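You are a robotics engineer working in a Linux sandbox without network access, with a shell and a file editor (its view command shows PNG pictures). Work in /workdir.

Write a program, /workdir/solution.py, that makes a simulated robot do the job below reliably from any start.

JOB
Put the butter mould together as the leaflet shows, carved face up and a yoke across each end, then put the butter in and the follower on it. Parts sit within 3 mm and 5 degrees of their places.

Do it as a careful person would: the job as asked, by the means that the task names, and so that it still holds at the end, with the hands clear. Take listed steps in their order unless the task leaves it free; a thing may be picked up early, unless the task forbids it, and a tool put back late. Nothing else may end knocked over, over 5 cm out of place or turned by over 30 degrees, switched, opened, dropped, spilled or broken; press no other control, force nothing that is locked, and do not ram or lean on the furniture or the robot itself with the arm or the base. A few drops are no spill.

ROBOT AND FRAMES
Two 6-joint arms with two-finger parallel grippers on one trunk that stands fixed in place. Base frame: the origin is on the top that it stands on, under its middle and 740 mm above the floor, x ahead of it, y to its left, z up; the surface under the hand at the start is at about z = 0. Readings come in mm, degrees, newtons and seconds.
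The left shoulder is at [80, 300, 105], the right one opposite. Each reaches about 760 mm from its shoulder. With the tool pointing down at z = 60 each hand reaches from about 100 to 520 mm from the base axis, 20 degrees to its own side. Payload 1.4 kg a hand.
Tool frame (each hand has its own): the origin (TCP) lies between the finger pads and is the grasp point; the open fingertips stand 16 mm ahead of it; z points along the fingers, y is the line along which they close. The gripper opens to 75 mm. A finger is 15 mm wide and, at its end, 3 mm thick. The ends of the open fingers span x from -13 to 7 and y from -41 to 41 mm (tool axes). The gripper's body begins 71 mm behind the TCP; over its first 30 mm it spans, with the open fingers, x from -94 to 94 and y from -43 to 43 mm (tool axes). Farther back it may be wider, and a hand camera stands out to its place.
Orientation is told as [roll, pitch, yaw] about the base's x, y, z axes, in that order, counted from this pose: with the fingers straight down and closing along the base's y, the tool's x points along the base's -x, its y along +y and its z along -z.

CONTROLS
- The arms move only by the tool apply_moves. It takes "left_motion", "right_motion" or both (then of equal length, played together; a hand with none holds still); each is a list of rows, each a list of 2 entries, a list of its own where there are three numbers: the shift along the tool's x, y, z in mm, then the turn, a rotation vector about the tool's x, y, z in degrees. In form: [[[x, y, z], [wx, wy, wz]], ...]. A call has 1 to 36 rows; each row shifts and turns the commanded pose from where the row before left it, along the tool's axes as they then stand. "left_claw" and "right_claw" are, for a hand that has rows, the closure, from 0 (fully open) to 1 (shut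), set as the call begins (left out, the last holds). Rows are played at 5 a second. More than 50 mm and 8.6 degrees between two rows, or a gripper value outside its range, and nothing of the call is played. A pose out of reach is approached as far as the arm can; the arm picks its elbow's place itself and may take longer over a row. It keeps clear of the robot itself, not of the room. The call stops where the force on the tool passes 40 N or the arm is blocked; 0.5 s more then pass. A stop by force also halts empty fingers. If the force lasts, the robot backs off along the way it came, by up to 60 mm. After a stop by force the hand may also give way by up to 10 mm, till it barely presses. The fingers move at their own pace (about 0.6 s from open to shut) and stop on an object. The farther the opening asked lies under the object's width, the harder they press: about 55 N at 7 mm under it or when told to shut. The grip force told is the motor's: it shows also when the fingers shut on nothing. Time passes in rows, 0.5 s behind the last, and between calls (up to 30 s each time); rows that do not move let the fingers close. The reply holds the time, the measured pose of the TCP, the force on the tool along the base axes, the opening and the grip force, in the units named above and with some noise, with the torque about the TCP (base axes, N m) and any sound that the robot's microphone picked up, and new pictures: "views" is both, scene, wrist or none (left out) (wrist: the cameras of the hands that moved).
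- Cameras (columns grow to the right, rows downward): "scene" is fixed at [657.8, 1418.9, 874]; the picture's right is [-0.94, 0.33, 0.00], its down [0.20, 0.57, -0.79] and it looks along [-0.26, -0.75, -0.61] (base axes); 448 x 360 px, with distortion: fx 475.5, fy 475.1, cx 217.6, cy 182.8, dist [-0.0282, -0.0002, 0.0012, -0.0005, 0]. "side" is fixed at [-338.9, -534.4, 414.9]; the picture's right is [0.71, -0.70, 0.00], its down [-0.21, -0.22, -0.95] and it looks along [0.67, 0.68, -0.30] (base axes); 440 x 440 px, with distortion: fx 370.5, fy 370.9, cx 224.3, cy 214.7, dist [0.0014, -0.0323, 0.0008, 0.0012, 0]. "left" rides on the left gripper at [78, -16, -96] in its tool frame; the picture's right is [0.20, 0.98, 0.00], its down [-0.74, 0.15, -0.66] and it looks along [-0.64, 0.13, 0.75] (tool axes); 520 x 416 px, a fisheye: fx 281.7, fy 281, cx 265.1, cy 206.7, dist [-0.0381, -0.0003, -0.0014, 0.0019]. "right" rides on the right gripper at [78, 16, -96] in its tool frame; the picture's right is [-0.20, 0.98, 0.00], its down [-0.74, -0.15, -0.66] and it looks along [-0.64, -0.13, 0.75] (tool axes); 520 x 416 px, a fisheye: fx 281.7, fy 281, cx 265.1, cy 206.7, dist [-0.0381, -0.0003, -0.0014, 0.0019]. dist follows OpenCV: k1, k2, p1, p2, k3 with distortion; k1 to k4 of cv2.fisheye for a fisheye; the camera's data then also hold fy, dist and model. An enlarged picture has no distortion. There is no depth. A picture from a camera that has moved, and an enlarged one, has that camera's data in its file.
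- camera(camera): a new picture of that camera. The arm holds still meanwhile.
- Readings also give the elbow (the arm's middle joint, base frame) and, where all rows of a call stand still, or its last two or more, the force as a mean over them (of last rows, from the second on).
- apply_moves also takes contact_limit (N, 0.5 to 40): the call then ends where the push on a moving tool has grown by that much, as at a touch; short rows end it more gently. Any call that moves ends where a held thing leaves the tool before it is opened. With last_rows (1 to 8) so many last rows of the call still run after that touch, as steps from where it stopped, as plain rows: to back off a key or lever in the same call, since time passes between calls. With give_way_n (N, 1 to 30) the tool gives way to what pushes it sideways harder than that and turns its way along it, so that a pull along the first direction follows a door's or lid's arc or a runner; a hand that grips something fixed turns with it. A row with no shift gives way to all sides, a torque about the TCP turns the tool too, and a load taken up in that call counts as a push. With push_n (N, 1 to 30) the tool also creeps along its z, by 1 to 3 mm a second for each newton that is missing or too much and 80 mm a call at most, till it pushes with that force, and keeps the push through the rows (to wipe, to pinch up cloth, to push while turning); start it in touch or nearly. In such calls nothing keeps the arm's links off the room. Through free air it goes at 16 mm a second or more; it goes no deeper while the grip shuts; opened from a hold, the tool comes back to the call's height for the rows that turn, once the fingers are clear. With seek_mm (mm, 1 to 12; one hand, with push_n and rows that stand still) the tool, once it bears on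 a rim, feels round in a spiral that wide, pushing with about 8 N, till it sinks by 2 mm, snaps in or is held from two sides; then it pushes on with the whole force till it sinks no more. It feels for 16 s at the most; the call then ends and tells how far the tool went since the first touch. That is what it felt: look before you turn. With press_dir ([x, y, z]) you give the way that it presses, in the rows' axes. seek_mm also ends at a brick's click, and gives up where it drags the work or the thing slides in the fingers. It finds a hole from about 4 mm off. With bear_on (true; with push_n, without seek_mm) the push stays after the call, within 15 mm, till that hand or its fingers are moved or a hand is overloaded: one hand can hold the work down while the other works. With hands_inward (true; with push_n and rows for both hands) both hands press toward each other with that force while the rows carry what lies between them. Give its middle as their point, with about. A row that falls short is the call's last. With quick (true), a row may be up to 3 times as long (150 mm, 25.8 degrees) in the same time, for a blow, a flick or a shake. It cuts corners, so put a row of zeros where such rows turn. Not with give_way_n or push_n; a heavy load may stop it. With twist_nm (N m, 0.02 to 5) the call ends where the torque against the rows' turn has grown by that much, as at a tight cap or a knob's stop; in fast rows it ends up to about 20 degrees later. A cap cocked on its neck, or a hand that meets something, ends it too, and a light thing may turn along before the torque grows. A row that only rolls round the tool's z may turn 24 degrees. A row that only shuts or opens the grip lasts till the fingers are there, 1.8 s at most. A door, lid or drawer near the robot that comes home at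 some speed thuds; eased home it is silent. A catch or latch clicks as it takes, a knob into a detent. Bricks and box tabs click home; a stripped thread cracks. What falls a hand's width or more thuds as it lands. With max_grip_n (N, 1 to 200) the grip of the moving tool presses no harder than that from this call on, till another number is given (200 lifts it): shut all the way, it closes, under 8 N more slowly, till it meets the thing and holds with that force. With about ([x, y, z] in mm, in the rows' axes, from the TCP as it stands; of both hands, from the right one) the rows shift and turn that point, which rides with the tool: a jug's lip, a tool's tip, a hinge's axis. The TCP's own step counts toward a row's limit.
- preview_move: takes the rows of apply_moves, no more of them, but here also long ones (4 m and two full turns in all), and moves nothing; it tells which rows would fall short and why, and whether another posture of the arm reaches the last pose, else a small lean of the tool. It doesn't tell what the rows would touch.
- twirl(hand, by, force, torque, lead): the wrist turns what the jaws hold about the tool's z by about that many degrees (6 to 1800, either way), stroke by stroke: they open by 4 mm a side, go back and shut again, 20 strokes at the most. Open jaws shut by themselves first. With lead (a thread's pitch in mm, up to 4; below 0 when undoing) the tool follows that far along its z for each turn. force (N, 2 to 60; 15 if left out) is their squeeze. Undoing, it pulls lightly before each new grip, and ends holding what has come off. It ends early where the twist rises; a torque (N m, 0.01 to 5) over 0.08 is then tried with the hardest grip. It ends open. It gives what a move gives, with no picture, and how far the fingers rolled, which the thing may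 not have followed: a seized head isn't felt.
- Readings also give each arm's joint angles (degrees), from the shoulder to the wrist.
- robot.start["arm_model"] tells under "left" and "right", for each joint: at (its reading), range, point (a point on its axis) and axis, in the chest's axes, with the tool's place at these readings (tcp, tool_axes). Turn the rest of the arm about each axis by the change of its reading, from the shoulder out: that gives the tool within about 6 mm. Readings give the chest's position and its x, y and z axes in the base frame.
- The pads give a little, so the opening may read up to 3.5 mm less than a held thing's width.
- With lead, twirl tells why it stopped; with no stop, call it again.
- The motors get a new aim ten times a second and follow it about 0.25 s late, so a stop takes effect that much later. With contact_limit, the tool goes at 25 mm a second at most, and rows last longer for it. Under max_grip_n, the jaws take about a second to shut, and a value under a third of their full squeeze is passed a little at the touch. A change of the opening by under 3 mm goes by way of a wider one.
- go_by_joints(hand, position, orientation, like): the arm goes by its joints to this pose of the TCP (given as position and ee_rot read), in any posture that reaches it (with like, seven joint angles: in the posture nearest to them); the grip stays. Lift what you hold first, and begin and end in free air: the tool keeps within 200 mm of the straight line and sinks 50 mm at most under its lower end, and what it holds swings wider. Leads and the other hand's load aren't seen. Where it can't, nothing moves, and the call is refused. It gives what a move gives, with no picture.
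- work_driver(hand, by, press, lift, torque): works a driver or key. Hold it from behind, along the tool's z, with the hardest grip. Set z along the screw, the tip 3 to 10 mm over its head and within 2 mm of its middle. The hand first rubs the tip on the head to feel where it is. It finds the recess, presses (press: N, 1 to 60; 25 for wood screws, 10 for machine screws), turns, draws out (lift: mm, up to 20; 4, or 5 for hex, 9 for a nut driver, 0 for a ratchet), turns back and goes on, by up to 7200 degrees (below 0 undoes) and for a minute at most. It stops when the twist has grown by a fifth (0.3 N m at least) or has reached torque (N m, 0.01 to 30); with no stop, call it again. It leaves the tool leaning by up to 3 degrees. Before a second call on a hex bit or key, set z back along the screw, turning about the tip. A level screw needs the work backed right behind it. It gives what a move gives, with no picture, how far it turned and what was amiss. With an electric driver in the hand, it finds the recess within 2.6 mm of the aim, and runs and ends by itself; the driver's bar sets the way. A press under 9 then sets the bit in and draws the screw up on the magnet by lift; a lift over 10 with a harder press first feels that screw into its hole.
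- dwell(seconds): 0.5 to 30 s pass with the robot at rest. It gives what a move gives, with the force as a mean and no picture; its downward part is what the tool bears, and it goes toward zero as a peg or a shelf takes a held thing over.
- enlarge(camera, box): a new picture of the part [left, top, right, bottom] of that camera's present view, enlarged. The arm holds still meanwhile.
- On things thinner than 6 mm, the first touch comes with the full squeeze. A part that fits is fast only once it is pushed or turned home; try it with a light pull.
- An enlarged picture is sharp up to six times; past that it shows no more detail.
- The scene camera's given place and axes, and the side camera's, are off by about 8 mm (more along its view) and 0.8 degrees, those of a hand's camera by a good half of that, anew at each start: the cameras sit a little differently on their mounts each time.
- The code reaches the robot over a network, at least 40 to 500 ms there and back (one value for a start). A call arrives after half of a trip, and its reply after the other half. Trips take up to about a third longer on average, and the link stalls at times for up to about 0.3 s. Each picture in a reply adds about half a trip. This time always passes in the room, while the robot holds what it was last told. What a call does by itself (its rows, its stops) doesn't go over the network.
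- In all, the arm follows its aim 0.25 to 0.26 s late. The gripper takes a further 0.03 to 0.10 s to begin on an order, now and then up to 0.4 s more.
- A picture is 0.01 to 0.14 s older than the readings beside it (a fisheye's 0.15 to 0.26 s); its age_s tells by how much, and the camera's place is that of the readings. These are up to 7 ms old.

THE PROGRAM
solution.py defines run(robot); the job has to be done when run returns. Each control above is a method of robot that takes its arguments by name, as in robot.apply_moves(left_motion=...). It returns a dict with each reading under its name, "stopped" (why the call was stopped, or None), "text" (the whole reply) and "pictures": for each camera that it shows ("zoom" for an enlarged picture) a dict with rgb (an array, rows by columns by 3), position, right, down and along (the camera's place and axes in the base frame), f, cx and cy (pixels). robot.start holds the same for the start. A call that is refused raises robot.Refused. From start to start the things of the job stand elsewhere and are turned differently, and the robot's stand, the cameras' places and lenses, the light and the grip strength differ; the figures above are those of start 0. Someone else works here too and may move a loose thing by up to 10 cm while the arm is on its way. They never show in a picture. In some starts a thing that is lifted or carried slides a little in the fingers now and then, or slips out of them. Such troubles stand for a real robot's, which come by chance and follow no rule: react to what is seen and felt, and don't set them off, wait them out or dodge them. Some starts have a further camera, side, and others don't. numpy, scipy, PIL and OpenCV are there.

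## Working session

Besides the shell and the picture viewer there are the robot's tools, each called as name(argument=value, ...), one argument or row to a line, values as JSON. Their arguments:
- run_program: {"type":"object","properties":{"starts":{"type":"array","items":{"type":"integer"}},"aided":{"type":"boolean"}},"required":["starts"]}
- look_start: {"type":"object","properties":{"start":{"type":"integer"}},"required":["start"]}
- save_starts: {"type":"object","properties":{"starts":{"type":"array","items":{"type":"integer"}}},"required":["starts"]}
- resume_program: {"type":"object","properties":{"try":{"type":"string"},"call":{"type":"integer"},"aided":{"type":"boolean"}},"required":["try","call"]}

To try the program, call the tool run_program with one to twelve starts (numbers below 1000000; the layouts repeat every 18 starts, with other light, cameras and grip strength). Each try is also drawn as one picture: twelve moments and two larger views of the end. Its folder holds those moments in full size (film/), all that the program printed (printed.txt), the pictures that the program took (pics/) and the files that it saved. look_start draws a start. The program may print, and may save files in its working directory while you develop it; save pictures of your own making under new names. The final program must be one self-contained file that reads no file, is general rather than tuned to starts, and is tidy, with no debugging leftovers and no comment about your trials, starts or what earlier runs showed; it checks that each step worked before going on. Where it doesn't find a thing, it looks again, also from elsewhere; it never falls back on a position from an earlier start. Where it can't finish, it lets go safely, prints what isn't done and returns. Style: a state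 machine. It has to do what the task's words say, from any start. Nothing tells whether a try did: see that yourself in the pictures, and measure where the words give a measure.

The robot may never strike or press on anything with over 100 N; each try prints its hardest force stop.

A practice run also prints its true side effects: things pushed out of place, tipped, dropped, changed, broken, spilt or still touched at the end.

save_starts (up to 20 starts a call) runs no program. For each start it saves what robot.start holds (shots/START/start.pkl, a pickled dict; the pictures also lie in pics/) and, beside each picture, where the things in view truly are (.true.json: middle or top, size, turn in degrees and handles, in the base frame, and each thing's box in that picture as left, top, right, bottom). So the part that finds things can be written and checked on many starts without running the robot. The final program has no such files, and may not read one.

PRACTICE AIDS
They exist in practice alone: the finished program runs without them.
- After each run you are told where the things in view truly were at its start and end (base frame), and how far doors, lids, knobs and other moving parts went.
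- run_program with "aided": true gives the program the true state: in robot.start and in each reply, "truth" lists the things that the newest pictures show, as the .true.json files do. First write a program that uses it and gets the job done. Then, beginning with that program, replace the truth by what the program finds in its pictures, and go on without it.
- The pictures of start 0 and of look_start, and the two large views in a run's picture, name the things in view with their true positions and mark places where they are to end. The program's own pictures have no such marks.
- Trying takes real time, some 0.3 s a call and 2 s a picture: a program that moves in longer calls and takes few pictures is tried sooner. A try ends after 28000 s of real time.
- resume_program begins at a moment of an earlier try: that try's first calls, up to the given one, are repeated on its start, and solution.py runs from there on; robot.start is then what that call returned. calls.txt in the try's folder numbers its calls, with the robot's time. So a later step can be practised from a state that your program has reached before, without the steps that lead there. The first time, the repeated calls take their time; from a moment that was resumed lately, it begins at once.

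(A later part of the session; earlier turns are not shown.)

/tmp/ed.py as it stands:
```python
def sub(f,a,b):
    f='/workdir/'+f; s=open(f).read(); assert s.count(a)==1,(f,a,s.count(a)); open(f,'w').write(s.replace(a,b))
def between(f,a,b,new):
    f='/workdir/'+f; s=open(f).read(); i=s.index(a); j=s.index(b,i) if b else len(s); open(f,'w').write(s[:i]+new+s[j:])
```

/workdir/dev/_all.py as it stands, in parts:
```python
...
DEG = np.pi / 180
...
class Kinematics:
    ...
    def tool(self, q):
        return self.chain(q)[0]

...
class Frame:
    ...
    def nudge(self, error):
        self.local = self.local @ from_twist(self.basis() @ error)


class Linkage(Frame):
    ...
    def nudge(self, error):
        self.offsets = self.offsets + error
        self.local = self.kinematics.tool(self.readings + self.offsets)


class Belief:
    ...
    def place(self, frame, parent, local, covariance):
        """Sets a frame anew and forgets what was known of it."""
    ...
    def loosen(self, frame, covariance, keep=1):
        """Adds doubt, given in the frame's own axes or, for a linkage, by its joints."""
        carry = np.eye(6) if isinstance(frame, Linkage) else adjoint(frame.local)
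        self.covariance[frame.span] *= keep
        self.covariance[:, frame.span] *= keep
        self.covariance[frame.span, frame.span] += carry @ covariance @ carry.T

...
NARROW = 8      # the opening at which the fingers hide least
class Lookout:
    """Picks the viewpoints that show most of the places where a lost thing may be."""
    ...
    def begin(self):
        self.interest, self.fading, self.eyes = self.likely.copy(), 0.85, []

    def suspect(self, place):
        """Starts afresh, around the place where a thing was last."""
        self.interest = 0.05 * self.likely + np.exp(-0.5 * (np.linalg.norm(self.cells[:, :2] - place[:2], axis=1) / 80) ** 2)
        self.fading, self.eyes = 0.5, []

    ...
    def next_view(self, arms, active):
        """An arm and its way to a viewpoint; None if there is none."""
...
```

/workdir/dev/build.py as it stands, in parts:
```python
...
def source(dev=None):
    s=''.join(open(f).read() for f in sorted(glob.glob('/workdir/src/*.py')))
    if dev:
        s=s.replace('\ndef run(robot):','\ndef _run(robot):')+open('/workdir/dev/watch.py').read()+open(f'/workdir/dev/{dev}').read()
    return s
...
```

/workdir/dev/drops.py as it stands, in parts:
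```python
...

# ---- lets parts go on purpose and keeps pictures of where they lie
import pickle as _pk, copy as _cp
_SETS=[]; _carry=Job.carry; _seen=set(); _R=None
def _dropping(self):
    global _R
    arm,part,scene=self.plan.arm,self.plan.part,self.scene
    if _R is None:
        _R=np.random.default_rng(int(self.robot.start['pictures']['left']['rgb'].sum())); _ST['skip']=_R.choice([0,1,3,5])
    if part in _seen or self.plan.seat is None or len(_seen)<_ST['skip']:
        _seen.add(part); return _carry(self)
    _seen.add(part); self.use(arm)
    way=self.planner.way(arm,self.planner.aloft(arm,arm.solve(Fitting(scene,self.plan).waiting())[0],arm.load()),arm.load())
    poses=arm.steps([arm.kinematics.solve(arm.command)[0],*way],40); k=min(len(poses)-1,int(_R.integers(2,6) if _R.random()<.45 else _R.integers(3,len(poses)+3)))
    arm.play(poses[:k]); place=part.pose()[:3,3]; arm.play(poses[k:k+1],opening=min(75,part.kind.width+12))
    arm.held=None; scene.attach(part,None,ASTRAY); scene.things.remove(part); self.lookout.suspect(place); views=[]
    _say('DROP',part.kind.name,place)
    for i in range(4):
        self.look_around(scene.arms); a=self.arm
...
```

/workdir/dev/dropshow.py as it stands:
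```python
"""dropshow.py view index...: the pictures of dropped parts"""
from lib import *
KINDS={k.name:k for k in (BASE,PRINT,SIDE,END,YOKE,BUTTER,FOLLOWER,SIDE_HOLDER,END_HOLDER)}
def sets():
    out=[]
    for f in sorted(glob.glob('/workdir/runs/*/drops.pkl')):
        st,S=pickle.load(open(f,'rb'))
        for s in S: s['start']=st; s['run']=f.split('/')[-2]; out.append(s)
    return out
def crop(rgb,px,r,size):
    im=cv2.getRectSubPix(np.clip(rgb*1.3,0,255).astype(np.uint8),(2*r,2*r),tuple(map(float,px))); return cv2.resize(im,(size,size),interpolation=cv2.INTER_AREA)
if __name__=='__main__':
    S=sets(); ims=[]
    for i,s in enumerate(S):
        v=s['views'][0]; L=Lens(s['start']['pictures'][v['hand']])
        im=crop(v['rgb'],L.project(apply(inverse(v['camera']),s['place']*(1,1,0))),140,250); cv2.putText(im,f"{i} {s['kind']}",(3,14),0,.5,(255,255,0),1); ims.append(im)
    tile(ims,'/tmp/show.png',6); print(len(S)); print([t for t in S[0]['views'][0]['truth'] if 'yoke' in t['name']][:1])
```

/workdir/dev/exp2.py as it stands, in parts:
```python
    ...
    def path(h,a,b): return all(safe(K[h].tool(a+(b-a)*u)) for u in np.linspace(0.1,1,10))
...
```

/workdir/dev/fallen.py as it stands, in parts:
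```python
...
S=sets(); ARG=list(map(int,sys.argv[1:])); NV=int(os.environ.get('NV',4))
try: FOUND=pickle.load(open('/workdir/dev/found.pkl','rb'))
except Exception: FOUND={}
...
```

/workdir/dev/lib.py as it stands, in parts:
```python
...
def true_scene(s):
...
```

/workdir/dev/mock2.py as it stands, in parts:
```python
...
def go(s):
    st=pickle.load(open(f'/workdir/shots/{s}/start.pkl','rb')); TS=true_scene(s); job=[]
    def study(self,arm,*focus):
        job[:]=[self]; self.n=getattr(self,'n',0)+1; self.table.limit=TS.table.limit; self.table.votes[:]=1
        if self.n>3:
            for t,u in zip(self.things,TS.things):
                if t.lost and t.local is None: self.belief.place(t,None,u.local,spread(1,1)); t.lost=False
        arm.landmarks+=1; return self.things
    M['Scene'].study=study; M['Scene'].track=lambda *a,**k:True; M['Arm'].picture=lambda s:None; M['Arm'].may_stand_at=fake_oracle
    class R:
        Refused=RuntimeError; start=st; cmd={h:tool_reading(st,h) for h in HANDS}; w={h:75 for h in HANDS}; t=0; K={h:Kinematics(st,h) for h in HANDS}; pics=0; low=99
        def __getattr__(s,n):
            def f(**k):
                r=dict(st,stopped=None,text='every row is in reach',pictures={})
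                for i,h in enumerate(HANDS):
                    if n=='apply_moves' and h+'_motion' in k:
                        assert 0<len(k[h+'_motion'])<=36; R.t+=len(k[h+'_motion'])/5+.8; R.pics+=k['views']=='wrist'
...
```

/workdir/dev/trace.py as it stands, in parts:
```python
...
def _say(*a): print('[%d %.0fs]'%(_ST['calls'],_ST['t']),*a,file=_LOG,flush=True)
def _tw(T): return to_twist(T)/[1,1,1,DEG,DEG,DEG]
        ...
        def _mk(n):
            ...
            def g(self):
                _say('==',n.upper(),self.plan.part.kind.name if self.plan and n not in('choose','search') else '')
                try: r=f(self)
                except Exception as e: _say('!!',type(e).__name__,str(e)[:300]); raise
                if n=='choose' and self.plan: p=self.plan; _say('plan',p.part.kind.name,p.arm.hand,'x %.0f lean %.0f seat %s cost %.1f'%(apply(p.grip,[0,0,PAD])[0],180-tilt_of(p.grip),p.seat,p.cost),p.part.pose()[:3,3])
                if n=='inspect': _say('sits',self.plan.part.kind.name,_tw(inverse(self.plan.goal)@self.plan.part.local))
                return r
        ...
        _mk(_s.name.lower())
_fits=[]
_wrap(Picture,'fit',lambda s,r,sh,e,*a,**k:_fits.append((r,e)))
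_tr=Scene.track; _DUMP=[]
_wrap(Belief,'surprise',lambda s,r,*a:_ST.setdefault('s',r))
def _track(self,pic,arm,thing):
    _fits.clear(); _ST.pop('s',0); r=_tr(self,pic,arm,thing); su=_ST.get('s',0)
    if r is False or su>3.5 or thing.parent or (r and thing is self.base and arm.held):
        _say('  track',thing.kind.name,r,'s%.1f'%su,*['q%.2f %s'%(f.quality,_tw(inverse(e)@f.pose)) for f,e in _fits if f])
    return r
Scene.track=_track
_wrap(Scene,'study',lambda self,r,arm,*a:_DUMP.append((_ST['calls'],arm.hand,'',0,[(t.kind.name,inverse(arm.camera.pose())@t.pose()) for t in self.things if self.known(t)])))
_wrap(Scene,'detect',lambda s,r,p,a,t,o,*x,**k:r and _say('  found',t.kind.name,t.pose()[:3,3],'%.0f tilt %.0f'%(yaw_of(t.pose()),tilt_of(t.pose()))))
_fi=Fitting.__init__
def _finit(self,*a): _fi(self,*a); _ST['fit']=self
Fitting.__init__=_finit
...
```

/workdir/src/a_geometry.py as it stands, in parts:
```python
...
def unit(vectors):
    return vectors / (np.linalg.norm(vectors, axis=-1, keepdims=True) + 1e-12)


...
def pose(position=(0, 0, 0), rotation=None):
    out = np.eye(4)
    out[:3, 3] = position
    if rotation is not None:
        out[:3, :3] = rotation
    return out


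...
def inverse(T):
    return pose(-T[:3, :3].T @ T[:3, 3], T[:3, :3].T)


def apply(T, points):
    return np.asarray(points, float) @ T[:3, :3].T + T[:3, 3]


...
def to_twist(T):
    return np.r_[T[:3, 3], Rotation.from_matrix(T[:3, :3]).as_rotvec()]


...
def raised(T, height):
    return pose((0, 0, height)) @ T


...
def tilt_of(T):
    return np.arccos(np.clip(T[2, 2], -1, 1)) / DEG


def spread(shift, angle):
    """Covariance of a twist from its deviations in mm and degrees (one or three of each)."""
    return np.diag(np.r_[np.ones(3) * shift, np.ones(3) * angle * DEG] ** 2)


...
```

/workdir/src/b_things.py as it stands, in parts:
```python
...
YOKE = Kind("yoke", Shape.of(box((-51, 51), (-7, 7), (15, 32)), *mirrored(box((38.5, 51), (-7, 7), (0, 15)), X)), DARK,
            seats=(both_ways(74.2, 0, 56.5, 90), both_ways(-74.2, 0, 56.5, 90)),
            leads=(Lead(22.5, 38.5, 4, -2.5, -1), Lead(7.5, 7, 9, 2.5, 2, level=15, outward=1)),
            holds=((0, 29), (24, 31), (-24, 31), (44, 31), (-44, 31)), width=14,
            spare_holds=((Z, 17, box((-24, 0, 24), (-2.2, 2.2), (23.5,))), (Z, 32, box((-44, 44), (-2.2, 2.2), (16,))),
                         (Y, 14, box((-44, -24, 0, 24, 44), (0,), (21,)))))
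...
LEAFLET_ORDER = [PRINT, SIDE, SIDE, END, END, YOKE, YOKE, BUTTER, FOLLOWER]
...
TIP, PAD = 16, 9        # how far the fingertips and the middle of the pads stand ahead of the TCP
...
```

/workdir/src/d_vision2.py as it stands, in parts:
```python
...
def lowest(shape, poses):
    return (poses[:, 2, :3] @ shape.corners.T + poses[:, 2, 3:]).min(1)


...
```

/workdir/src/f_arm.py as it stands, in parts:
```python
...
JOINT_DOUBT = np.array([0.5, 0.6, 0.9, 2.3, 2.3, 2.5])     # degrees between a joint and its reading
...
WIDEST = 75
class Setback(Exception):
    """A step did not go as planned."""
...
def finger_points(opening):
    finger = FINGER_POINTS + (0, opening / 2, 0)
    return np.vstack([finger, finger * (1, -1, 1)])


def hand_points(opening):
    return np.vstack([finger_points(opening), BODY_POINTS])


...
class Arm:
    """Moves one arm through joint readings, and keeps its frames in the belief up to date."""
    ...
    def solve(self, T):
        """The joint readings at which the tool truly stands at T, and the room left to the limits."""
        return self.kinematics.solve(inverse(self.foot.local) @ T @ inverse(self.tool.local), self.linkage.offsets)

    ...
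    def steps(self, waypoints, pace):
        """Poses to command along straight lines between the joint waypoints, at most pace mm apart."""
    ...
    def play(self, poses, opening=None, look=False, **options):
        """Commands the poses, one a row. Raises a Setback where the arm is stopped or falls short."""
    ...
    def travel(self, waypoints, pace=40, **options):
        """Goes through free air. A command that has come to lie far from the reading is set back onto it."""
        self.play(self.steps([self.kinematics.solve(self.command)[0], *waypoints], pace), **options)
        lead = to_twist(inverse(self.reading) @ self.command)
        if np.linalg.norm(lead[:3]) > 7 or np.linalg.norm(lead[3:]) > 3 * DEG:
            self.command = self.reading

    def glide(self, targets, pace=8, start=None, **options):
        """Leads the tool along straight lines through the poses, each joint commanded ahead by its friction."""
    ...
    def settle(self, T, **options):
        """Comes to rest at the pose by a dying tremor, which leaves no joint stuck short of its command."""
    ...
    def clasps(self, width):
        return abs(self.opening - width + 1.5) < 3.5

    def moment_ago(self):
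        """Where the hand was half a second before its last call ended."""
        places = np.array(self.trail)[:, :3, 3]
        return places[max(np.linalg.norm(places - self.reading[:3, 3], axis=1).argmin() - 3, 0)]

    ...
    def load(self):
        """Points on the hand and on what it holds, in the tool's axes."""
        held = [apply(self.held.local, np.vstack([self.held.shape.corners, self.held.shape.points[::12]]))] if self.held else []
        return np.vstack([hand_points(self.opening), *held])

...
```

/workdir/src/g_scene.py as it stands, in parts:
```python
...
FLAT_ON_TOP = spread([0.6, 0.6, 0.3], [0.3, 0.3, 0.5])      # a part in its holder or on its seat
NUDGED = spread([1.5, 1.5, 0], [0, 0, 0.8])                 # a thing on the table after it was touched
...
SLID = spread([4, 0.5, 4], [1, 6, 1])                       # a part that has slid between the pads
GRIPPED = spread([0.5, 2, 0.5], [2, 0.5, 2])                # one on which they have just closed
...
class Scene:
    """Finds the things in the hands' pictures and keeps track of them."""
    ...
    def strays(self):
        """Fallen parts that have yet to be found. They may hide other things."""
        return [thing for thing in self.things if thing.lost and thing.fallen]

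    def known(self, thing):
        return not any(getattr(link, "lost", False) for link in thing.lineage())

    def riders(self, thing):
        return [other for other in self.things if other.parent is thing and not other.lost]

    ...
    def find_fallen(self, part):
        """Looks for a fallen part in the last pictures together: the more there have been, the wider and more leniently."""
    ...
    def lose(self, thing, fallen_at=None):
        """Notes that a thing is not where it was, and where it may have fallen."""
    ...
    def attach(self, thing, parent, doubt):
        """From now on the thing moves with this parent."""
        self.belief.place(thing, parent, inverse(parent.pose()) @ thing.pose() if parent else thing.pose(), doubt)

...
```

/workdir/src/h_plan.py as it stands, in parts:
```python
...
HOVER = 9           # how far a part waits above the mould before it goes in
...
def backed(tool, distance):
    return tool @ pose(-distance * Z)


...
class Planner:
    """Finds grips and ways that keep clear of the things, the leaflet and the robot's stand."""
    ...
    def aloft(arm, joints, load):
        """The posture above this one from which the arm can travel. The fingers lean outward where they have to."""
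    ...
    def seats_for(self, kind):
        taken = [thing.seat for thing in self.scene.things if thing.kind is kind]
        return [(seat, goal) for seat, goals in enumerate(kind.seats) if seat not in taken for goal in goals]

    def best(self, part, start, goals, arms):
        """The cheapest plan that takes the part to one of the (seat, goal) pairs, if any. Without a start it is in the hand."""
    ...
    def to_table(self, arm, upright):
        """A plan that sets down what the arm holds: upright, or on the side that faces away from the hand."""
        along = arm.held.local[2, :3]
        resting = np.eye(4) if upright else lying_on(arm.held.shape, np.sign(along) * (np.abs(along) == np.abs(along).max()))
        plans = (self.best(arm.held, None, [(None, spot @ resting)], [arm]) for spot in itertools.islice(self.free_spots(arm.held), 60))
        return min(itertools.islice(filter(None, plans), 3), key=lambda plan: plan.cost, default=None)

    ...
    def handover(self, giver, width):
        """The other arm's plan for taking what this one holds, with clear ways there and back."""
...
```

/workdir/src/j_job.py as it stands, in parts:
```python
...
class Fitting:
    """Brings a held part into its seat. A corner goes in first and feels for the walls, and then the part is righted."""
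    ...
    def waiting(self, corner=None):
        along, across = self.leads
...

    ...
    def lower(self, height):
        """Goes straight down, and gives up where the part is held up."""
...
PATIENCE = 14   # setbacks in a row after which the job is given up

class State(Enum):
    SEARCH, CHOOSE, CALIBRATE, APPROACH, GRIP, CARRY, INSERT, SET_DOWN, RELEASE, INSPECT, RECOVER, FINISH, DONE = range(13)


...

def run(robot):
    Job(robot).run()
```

```bash
cd /workdir; python3 - <<'E'
import sys; sys.path.insert(0,'/tmp')
from ed import *
f='src/j_job.py'
between(f,"class State(Enum):","def run(robot):",'''State = Enum("State", "SEARCH CHOOSE CALIBRATE APPROACH GRIP OFFER RECEIVE CARRY INSERT SET_DOWN RELEASE INSPECT RECOVER FINISH DONE")


class Job:
    """Each state is a method that does one step, checks it and names the next state."""

    def __init__(self, robot):
        self.robot, self.scene = robot, Scene(robot)
        self.planner = Planner(self.scene)
        self.lookout = Lookout(self.scene, self.planner)
        self.arm, self.plan, self.onward = self.scene.arms[0], None, None
        self.looks = 0          # in the present search
        self.attempts = 0       # with the present grip
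        self.setbacks = 0       # since a part last went into its place
        for arm in self.scene.arms:
            self.scene.study(arm)

    def run(self):
        state = State.SEARCH
        for _ in range(900):
            try:
                state = getattr(self, state.name.lower())()
            except (Setback, self.robot.Refused) as trouble:
                print(f"{state.name.lower()}: {trouble}")
                self.setbacks += 1
                state = State.DONE if state is State.FINISH else State.RECOVER if self.setbacks < PATIENCE + 4 else State.FINISH
            if state is State.DONE:
                return
        self.finish()

    # ------------------------------------------------------------ helpers

    def go(self, arm, joints, **options):
        way = self.planner.way(arm, joints, arm.load(), theirs=self.scene.other(arm).joints)
        if way is None:
            raise Setback(f"there is no clear way for the {arm.hand} arm")
        arm.travel(way, **options)

    def park(self, arm):
        if np.abs(arm.joints - arm.rest).max() > 5:
            self.go(arm, arm.rest)

    def use(self, arm):
        self.arm = arm
        self.park(self.scene.other(arm))

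    def look_around(self, arms, *focus):
        view = self.lookout.next_view(arms, self.arm)
        if view is None:
            return []
        self.use(view[0])
        self.arm.travel(view[1], opening=None if self.arm.held else NARROW, look=True)
        return self.scene.study(self.arm, *focus)

    def waiting_parts(self):
        """The parts of the kind that the leaflet has next."""
        for kind in LEAFLET_ORDER:
            parts = [thing for thing in self.scene.things if thing.kind is kind and thing.seat is None]
            if parts:
                return parts
        return []

    def missing(self, thing, fallen_at=None):
        """Starts a search for a thing that is not where it was, or for the holder that has gone with it."""
        if fallen_at is None and isinstance(thing.parent, Thing):
            thing, fallen_at = (thing.parent, None) if thing.parent.lost else (thing, thing.pose()[:3, 3])
        self.scene.lose(thing, fallen_at)
        self.lookout.suspect(thing.pose()[:3, 3])
        self.looks = 0
        return State.SEARCH

    def check_hold(self):
        """Looks how the part sits in the hand, and gives all that was seen."""
        arm, part = self.arm, self.arm.held
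        seen = self.scene.study(arm)
        if not arm.clasps(self.plan.width) or part not in seen:
            self.scene.belief.loosen(part, SLID)
            raise Setback(f"the {part.kind.name} is not in the hand as it should be")
        return seen

    def sits(self, part):
        """Whether the part is in a seat. If so, it is booked there."""
        for seat, goal in self.planner.seats_for(part.kind):
            error = inverse(self.scene.base.pose() @ goal) @ part.pose()
            if np.linalg.norm(apply(error, part.shape.middle) - part.shape.middle) < 3 and np.linalg.norm(to_twist(error)[3:]) < 5 * DEG:
                self.scene.belief.place(part, self.scene.base, goal, FLAT_ON_TOP)
                part.seat, part.fallen, self.setbacks = seat, False, 0
                return True
        return False

    # ------------------------------------------------------------ states

    def search(self):
        scene = self.scene
        lost = [thing for thing in scene.things if thing.lost]
        needed = [thing for thing in lost if not thing.kind.rack or scene.riders(thing)]
        if not lost or self.looks >= (24 if needed else 3):
            return State.CARRY if self.plan and self.plan.arm.held else State.CHOOSE
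        vanished = [part for thing in needed if thing.local is not None for part in [thing, *scene.riders(thing)] if part.kind.seats]
        if self.looks == 9 and vanished and not scene.base.lost and not scene.strays():
            return self.missing(vanished[0], vanished[0].pose()[:3, 3])
        self.looks += 1
        self.look_around([self.arm] if self.arm.held and self.looks < 6 else scene.arms)
        for part in scene.strays():
            if len(scene.snapshots) >= 3 and not scene.find_fallen(part) and len(scene.snapshots) > 9:
                self.looks = 24
        return State.SEARCH

    def choose(self):
        self.plan, self.attempts, parts = None, 0, self.waiting_parts()
        if not parts or self.setbacks >= PATIENCE:
            return State.FINISH
        for stray in self.scene.strays():
            self.setbacks += PATIENCE // 3
            return self.missing(stray)
        name, parts = parts[0].kind.name, [part for part in parts if self.scene.known(part)]
        if not parts or self.scene.base.lost:
            self.looks, self.setbacks = 0, self.setbacks + PATIENCE // 3
            self.lookout.begin()
            raise Setback(f"the {'base' if parts else name} has not been found")
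        fallen = [part for part in parts if part.fallen]
        if any(map(self.sits, fallen)):
            return State.CHOOSE
        self.plan = fallen and self.planner.choose(fallen) or self.planner.choose(parts)
        if self.plan is None:
            self.lookout.suspect(parts[0].pose()[:3, 3])
            self.look_around(self.scene.arms)
            raise Setback(f"there is no way to take the {name} to its place")
        return State.CALIBRATE

    def calibrate(self):
        """An arm whose camera has seen little is not known well enough to grip. It takes a look at the base first."""
        self.lookout.suspect(self.scene.base.pose()[:3, 3])
        for arm in [self.scene.other(self.plan.arm)] * self.plan.righting + [self.plan.arm]:
            for _ in range(3):
                if arm.landmarks < 2:
                    self.look_around([arm])
        return State.APPROACH

    def approach(self):
        plan, scene = self.plan, self.scene
        arm, part, before = plan.arm, plan.part, plan.part.pose()
        self.use(arm)
        above = self.planner.aloft(arm, arm.solve(before @ plan.grip)[0], hand_points(WIDEST))
        self.go(arm, above, opening=plan.opening, look=True)
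        scene.study(arm)
        for thing in (part, scene.base):
            if not scene.known(thing):
                return self.missing(thing)
        if np.linalg.norm(part.pose()[:3, 3] - before[:3, 3]) > 20:
            return State.CHOOSE
        if not plan.righting:
            self.plan = self.planner.best(part, part.pose(), [(plan.seat, plan.goal)], [arm])
        return State.GRIP if self.plan else State.CHOOSE

    def grip(self):
        """Comes down along the faces that the pads are to take, with a last look on the way."""
        arm, plan, scene = self.arm, self.plan, self.scene
        part, before = plan.part, plan.part.pose()
        across = (before @ plan.grip)[:3, 1]
        up = unit(Z - across[2] * across)
        lift = (apply(before, part.shape.corners) @ up).max() + 8 - (apply(before @ plan.grip, finger_points(plan.width)) @ up).min()
        arm.travel([arm.solve(pose(lift * up) @ before @ plan.grip)[0]], 25, opening=plan.opening, look=True)
        if part.parent:
            scene.belief.loosen(part, spread([2, 0, 0], [1, 0, 0]))
        if part not in scene.study(arm, part):
            return self.missing(part)
        if np.linalg.norm(part.pose()[:3, 3] - before[:3, 3]) > 10:
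            return State.CHOOSE
        taking = part.pose() @ plan.grip
        if part.fallen or plan.opening < plan.width + 14:
            arm.settle(pose((lift - 3) * up) @ taking)
        arm.glide([pose((lift - 3) * up) @ taking, taking], 7)
        arm.grip(0, part.kind.squeeze)
        if not arm.clasps(plan.width):
            raise Setback(f"the fingers did not close on the {part.kind.name}")
        if part.parent:
            scene.belief.loosen(part.parent, NUDGED)
        scene.attach(part, arm.tool, GRIPPED)
        arm.held = part
        arm.glide([raised(arm.tool.pose(), 24)], 7)
        return State.CARRY

    def offer(self):
        """Holds the part out to the other hand."""
        giver, part = self.arm, self.plan.part
        giver.travel([self.planner.aloft(giver, giver.joints, giver.load())], look=True)
        self.check_hold()
        self.onward = self.planner.handover(giver, self.plan.width)
        if self.onward is None:
            return State.SET_DOWN
        self.go(giver, giver.solve(self.onward.goal @ inverse(part.local))[0], pace=30)
        self.scene.belief.loosen(giver.linkage, np.diag(JOINT_DOUBT ** 2) / 4)
        giver.landmarks = 0
        return State.RECEIVE

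    def receive(self):
        """The other hand takes the part, and only then the first lets go."""
        giver, plan, scene = self.arm, self.onward, self.scene
        taker, part = plan.arm, plan.part
        self.go(taker, taker.solve(backed(part.pose() @ plan.grip, 70))[0], opening=plan.opening, look=True)
        scene.study(taker, part)
        taker.glide([backed(part.pose() @ plan.grip, 42)], look=True)
        if part not in scene.study(taker, part):
            raise Setback(f"the {taker.hand} hand does not see the {part.kind.name} where it is held out")
        taker.settle(backed(part.pose() @ plan.grip, 36))
        taker.glide([part.pose() @ plan.grip], 5)
        taker.grip(0, part.kind.squeeze)
        if not taker.clasps(plan.width):
            raise Setback(f"the {taker.hand} hand did not close on the {part.kind.name}")
        scene.attach(part, taker.tool, GRIPPED + SLID / 9)
        giver.held, taker.held, width = None, part, self.plan.width
        plan.seat, plan.goal = self.planner.seats_for(part.kind)[0]
        self.arm, self.plan, self.onward, self.attempts = taker, plan, None, 0
        giver.grip(min(width + 14, WIDEST))
        giver.glide([backed(giver.tool.pose(), 35)], 6)
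        return State.CARRY

    def carry(self):
        arm, part, scene = self.plan.arm, self.plan.part, self.scene
        self.use(arm)
        if self.attempts > 4 or self.setbacks >= PATIENCE or scene.base.lost:
            return State.SET_DOWN
        if self.plan.seat is None:
            return State.OFFER if self.plan.righting else State.SET_DOWN
        plan = (self.planner.best(part, None, [(self.plan.seat, self.plan.goal)], [arm])
                or self.planner.best(part, None, self.planner.seats_for(part.kind), [arm]))
        if plan is None:
            return State.SET_DOWN
        self.plan, before = plan, Fitting(scene, plan, self.attempts).waiting()
        self.go(arm, self.planner.aloft(arm, arm.solve(before)[0], arm.load()), look=True)
        if scene.base not in self.check_hold():
            return self.missing(scene.base)
        if np.linalg.norm(Fitting(scene, plan, self.attempts).waiting()[:3, 3] - before[:3, 3]) > 30:
            return State.CARRY
        return State.INSERT

    def insert(self):
        arm, scene = self.arm, self.scene
        fitting = Fitting(scene, self.plan, self.attempts)
        arm.travel([arm.solve(raised(fitting.waiting(), 4))[0]], 25, look=True)
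        if scene.base not in self.check_hold():
            raise Setback("the base is not where it was")
        arm.settle(fitting.waiting())
        try:
            fitting.run()
        finally:
            scene.belief.loosen(scene.base, NUDGED)
            scene.belief.loosen(self.plan.part, SLID / 25)
        return State.RELEASE

    def set_down(self):
        arm, plan, part = self.arm, self.plan, self.plan.part
        if plan.seat is not None or plan.goal is None or self.attempts:
            self.planner.failures.append(plan)
            way_out = self.planner.to_table(arm, not plan.righting)
            if way_out is None:
                raise Setback(f"there is no free spot for the {part.kind.name}")
            plan.seat, plan.goal = None, way_out.goal
        self.go(arm, arm.solve(raised(plan.goal, 20) @ inverse(part.local))[0], look=True)
        self.scene.study(arm)
        arm.glide([raised(plan.goal, -2) @ inverse(part.local)], 4)
        return State.RELEASE

    def release(self):
        arm, plan, part, scene = self.arm, self.plan, self.plan.part, self.scene
        tips = apply(arm.tool.pose(), finger_points(arm.opening))[:, 2].min()
        top = apply(part.pose(), part.shape.corners)[:, 2].max()
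        arm.glide([arm.tool.pose()])
        arm.held, part.fallen = None, plan.righting
        if plan.seat is None:
            scene.attach(part, None, spread([2, 2, 1], [0.5, 0.5, 2]))
        else:
            scene.belief.place(part, scene.base, plan.goal, spread(1, 1))
        arm.grip(plan.width + (5 if part.kind is YOKE else 14))
        arm.glide([raised(arm.tool.pose(), top - tips + 8)], 7)
        return State.CHOOSE if plan.seat is None else State.INSPECT

    def inspect(self):
        """Looks whether the part sits, and again from elsewhere if it does not seem to."""
        arm, part, scene = self.arm, self.plan.part, self.scene
        arm.travel([self.planner.aloft(arm, arm.solve(raised(arm.tool.pose(), 15))[0], arm.load())], opening=WIDEST, look=True)
        seen = scene.study(arm, part)
        self.lookout.suspect(part.pose()[:3, 3])
        for _ in range(2):
            if part in seen and self.sits(part):
                return State.SEARCH
            scene.belief.place(part, scene.base, self.plan.goal, spread(1.5, 1.5))
            seen = self.look_around(scene.arms, part)
        if part in seen and self.sits(part):
            return State.SEARCH
        self.setbacks += 1
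        print(f"inspect: the {part.kind.name} does not sit in its place")
        if part not in seen:
            return self.missing(part, part.pose()[:3, 3])
        scene.attach(part, None, spread(1.5, 1.5))
        part.fallen = True
        return State.SEARCH

    def recover(self):
        """Gets the hands clear after a setback, and goes on with what is still held."""
        arm, other, plan = self.arm, self.scene.other(self.arm), self.plan
        self.attempts += 1
        if self.onward:
            self.planner.failures.append(self.onward)
            self.onward = None
        if np.linalg.norm(other.tool.pose()[:3, 3] - arm.tool.pose()[:3, 3]) < 110:
            other.grip(min(other.opening + 14, WIDEST))
            other.glide([backed(other.tool.pose(), 35)], 6)
        if arm.held and arm.clasps(plan.width):
            low = apply(arm.held.pose(), arm.held.shape.corners)[:, 2].min()
            if plan.seat is not None and np.linalg.norm((self.scene.base.pose() @ plan.goal - arm.held.pose())[:2, 3]) < 25:
                arm.glide([raised(arm.tool.pose(), max(plan.goal[2, 3] + arm.held.kind.leads[0].rim + HOVER - low, 0))], 7)
            return State.CARRY
        part, place, arm.held = arm.held, arm.moment_ago(), None
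        if part:
            self.missing(part, place)
        elif plan:
            self.planner.failures.append(plan)
        self.plan = None
        arm.grip(min(arm.opening + 20, WIDEST))
        arm.travel([self.planner.aloft(arm, arm.joints, arm.load())], 15)
        return State.SEARCH

    def finish(self):
        left = [thing.kind.name for thing in self.scene.things if thing.kind.seats and thing.seat is None]
        print("Not in place: " + ", ".join(left) if left else "The mould is together, with the butter and the follower in it.")
        for arm in self.scene.arms:
            self.park(arm)
        return State.DONE


''')
sub('dev/trace.py',"""if n=='choose' and self.plan: p=self.plan; _say('plan',p.part.kind.name,p.arm.hand,'x %.0f lean %.0f seat %s cost %.1f'%(apply(p.grip,[0,0,PAD])[0],180-tilt_of(p.grip),p.seat,p.cost),p.part.pose()[:3,3])
                if n=='inspect': _say('sits',self.plan.part.kind.name,_tw(inverse(self.plan.goal)@self.plan.part.local))""",
"""if n=='choose' and self.plan: p=self.plan; _say('plan',p.part.kind.name,p.arm.hand,'x %.0f lean %.0f seat %s cost %.1f'%(apply(p.grip,[0,0,PAD])[0],180-tilt_of(p.grip),p.seat,p.cost),p.part.pose()[:3,3],*(['RIGHTING',apply(p.grip,[0,0,PAD]),p.width,p.opening] if p.righting else []))
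                if n=='offer' and self.onward: p=self.onward; _say('meet',p.goal[:3,3],apply(p.grip,[0,0,PAD]),'lean %.0f cost %.1f'%(180-tilt_of(p.grip),p.cost),self.arm.joints,p.arm.solve(p.goal@p.grip)[0])""")
sub('dev/trace.py',"_fits=[]\n","""_fits=[]
_si=Job.sits
def _sits(self,part):
    e=min((_tw(inverse(self.scene.base.pose()@g)@part.pose()) for _,g in self.planner.seats_for(part.kind)),key=np.linalg.norm); r=_si(self,part); _say('sits',part.kind.name,e,r); return r
Job.sits=_sits
_SETS=[]; _ff=Scene.find_fallen
def _find(self,part):
    import pickle
    _SETS.append(dict(kind=part.kind.name,place=part.local[:3,3].copy(),call=_ST['calls'],truth=_ST['r'].get('truth'),solids=[(t.kind.name,t.pose()) for t in self.things if self.known(t)],
        snaps=[(np.uint8(p.image+.5),p.lens.focal,p.lens.centre,p.lens.bend,np.uint8(np.minimum(p.clear,255)),c) for p,c in self.snapshots[-5:]],limit=self.table.limit.copy(),n=len(self.snapshots)))
    pickle.dump(_SETS,open('fallen.pkl','wb')); r=_ff(self,part)
    _say('  FALLEN',part.kind.name,r,len(self.snapshots),*([apply(part.pose(),part.shape.middle),'up',part.pose()[2,:3]] if r else [])); return r
Scene.find_fallen=_find
""")
open('/workdir/dev/drops.py','w').write('''
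# ---- lets parts go on purpose
_carry=Job.carry; _seen=set(); _R=None; CHANCE=.45
def _dropping(self):
    global _R
    arm,part,scene=self.plan.arm,self.plan.part,self.scene
    if _R is None: _R=np.random.default_rng(int(self.robot.start['pictures']['left']['rgb'].sum()))
    if part in _seen or self.plan.seat is None: return _carry(self)
    _seen.add(part)
    if _R.random()>CHANCE: return _carry(self)
    self.use(arm)
    way=self.planner.way(arm,self.planner.aloft(arm,arm.solve(Fitting(scene,self.plan).waiting())[0],arm.load()),arm.load())
    poses=arm.steps([arm.kinematics.solve(arm.command)[0],*way],40); k=min(len(poses)-1,int(_R.integers(2,6) if _R.random()<.45 else _R.integers(3,len(poses)+3)))
    arm.play(poses[:k]); _say('DROP',part.kind.name,part.pose()[:3,3]); arm.play(poses[k:k+3],opening=min(75,part.kind.width+12))
    raise Setback('let go on purpose')
Job.carry=_dropping
''')
sub('dev/build.py',"open(f'/workdir/dev/{dev}').read()","''.join(open(f'/workdir/dev/{d}').read() for d in dev.split('+'))")
sub('dev/mock2.py',"M['Scene'].study=study;","M['Scene'].study=study; M['Scene'].find_fallen=lambda *a:False;")
E
timeout 300 python3 dev/mock2.py 0 7 | grep -v gap | tail
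cat > dev/right1.py <<'E'
"""plans the righting of the parts in found.pkl"""
from dropshow import *
F=pickle.load(open('/workdir/dev/found.pkl','rb')); S=sets(); Arm.may_stand_at=fake_oracle
for i in map(int,sys.argv[1:]) if sys.argv[1:] else F:
    if F[i] is None: continue
    s=S[i]; sc=true_scene(int(s['run'][-3:])); P=Planner(sc); part=next(t for t in sc.things if t.kind.name==s['kind'])
    for t in sc.things:
        if t is not part and t.kind.seats and (t.kind is part.kind or LEAFLET_ORDER.index(t.kind)<LEAFLET_ORDER.index(part.kind)): t.lost=True
    T=F[i]; low=lowest(part.shape,T[None])[0]; T=raised(T,-low) if low<3 else T
    sc.belief.place(part,None,T,spread(1,1)); part.lost=False; part.fallen=True
    for a in sc.arms: a.linkage.readings=a.rest; a.linkage.nudge(0)
    t0=time.process_time(); p=P.choose([part]); t1=time.process_time(); out=''
    if p and p.righting:
        a=p.arm; a.linkage.readings=P.aloft(a,a.solve(T@p.grip)[0],hand_points(75)); a.linkage.nudge(0); a.opening=p.width; a.held=part; sc.belief.place(part,a.tool,inverse(p.grip),GRIPPED)
        h=P.handover(a,p.width); out='%s w%d/%d -> '%(apply(p.grip,[0,0,PAD]).round(),p.width,p.opening)+('%s lean %.0f cost %.1f at %s'%(apply(h.grip,[0,0,PAD]).round(),180-tilt_of(h.grip),h.cost,h.goal[:3,3].round()) if h else 'NONE')
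    print(i,s['kind'],'tilt %.0f'%tilt_of(T),'%.1f+%.1fs'%(t1-t0,time.process_time()-t1),p and '%s seat %s cost %.1f'%(p.arm.hand,p.seat,p.cost),out,flush=True)
E
cd dev; timeout 400 python3 right1.py
```

```text
The mould is together, with the butter and the follower in it.
real 5 s cpu 5 s calls 246 pics 4
0 sim time 434 pics 47
  room -0.1 143
  room -0.1 143
  room -0.1 143
The mould is together, with the butter and the follower in it.
real 7 s cpu 7 s calls 242 pics 4
7 sim time 456 pics 48
0 yoke tilt 6 0.0+0.0s left seat 0 cost 0.1 
1 yoke tilt 95 1.0+0.6s right seat None cost 36.3 [44.  2. 16.] w32/58 -> [-24.   0.  31.] lean 7 cost 4.8 at [203. -21. 179.]
2 butter tilt 0 0.0+0.0s right seat 0 cost 1.2 
3 follower tilt 2 0.0+0.0s left seat 0 cost 0.4 
4 side board tilt 87 1.0+0.0s None 
5 side board tilt 103 2.2+0.7s left seat None cost 41.4 [20. -3. 34.] w67/75 -> [-36.   0.  52.] lean 7 cost 11.0 at [198.  64. 135.]
7 end board tilt 86 1.6+0.3s left seat None cost 40.3 [ 0. -4. 25.] w59/75 -> [ 0.  0. 65.] lean 14 cost 10.2 at [298. 137. 139.]
8 yoke tilt 92 2.6+3.4s left seat None cost 40.7 [-44.   2.  16.] w32/58 -> [ 0.  0. 29.] lean 7 cost 11.7 at [347.  22. 238.]
10 butter tilt 4 0.0+0.0s left seat 0 cost 1.6 
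12 side board tilt 91 2.2+0.4s left seat None cost 36.6 [36.  0. 34.] w67/75 -> [-20.   0.  52.] lean 7 cost 9.2 at [290.  12. 125.]
13 side board tilt 95 0.3+0.0s None 
14 end board tilt 90 0.6+0.0s None 
15 end board tilt 80 1.9+0.4s left seat None cost 38.0 [ 0.  0. 45.] w59/75 -> [ 0.  0. 65.] lean 7 cost 9.4 at [237.  21. 130.]
16 yoke tilt 6 0.0+0.0s left seat 0 cost 0.1 
17 yoke tilt 1 0.0+0.0s left seat 0 cost 0.1 
18 butter tilt 6 0.0+0.0s left seat 0 cost 1.2 
19 follower tilt 2 0.0+0.0s left seat 0 cost 0.8 
21 yoke tilt 87 1.5+1.4s left seat None cost 41.0 [-24.   2.  24.] w17/29 -> [24.  0. 31.] lean 7 cost 13.2 at [186.  20. 162.]
22 yoke tilt 91 1.5+1.4s right seat None cost 36.9 [-44.  -2.  16.] w32/58 -> [24.  0. 31.] lean 14 cost 5.1 at [246. -54. 149.]
23 butter tilt 90 0.8+0.4s right seat None cost 32.8 [-34. -10.  18.] w36/62 -> [ 0.  0. 32.] lean 7 cost 5.7 at [ 244. -160.  146.]
24 follower tilt 177 2.2+0.3s left seat None cost 37.5 [38.  0.  9.] w49/75 -> [ 0.  0. 32.] lean 28 cost 9.0 at [310. 200. 253.]
25 side board tilt 7 1.0+0.0s None 
```

```bash
cd /workdir; ls; ls dev src runs; wc -l src/*.py
```

```text
dev
pics
runs
shots
solution.py
src
start0
dev:
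_all.py
anch.py
anch2.py
anch3.py
anch4.py
armfit.py
build.py
c_kin.py
cams.py
det.py
drops.py
dropshow.py
edges.py
exp1.py
exp2.py
exp3.py
exp4.py
fallen.py
feas.py
feas2.py
fing.py
fing2.py
fit1.pkl
fit1.py
fit2.py
found.pkl
ins.py
kin0.py
lag.py
layouts.py
lib.py
m1.png
m2.png
mkposes.py
mock0.py
mock1.py
mock2.py
mont.py
poses.py
replay.py
right1.py
scenes0.png
scenes1.png
show.py
survey1.py
t1.py
t2.py
t3.py
topview.py
trace.py
v0.py
watch.py

runs:
002_start2
003_start12
004_start2
005_start2
005_start20
006_start10
006_start2
006_start6
006_start8
007_start0
007_start1
007_start11
007_start13
007_start14
007_start16
007_start3
007_start4
007_start5
007_start7
007_start8
007_start9
008_start0
008_start3
009_start0
010_start100
010_start101
010_start102
010_start103
010_start104
010_start105
011_start106
011_start107
011_start108
011_start109
011_start110
011_start111
011_start112
011_start113
012_start200
012_start201
012_start202
012_start203
012_start204
012_start205

src:
a_geometry.py
b_things.py
c_kinematics.py
d_vision.py
d_vision2.py
e_belief.py
f_arm.py
g_scene.py
h_plan.py
i_search.py
j_job.py
   198 src/a_geometry.py
   126 src/b_things.py
    73 src/c_kinematics.py
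   235 src/d_vision.py
   160 src/d_vision2.py
    93 src/e_belief.py
   196 src/f_arm.py
   162 src/g_scene.py
   289 src/h_plan.py
    63 src/i_search.py
   412 src/j_job.py
  2007 total
```

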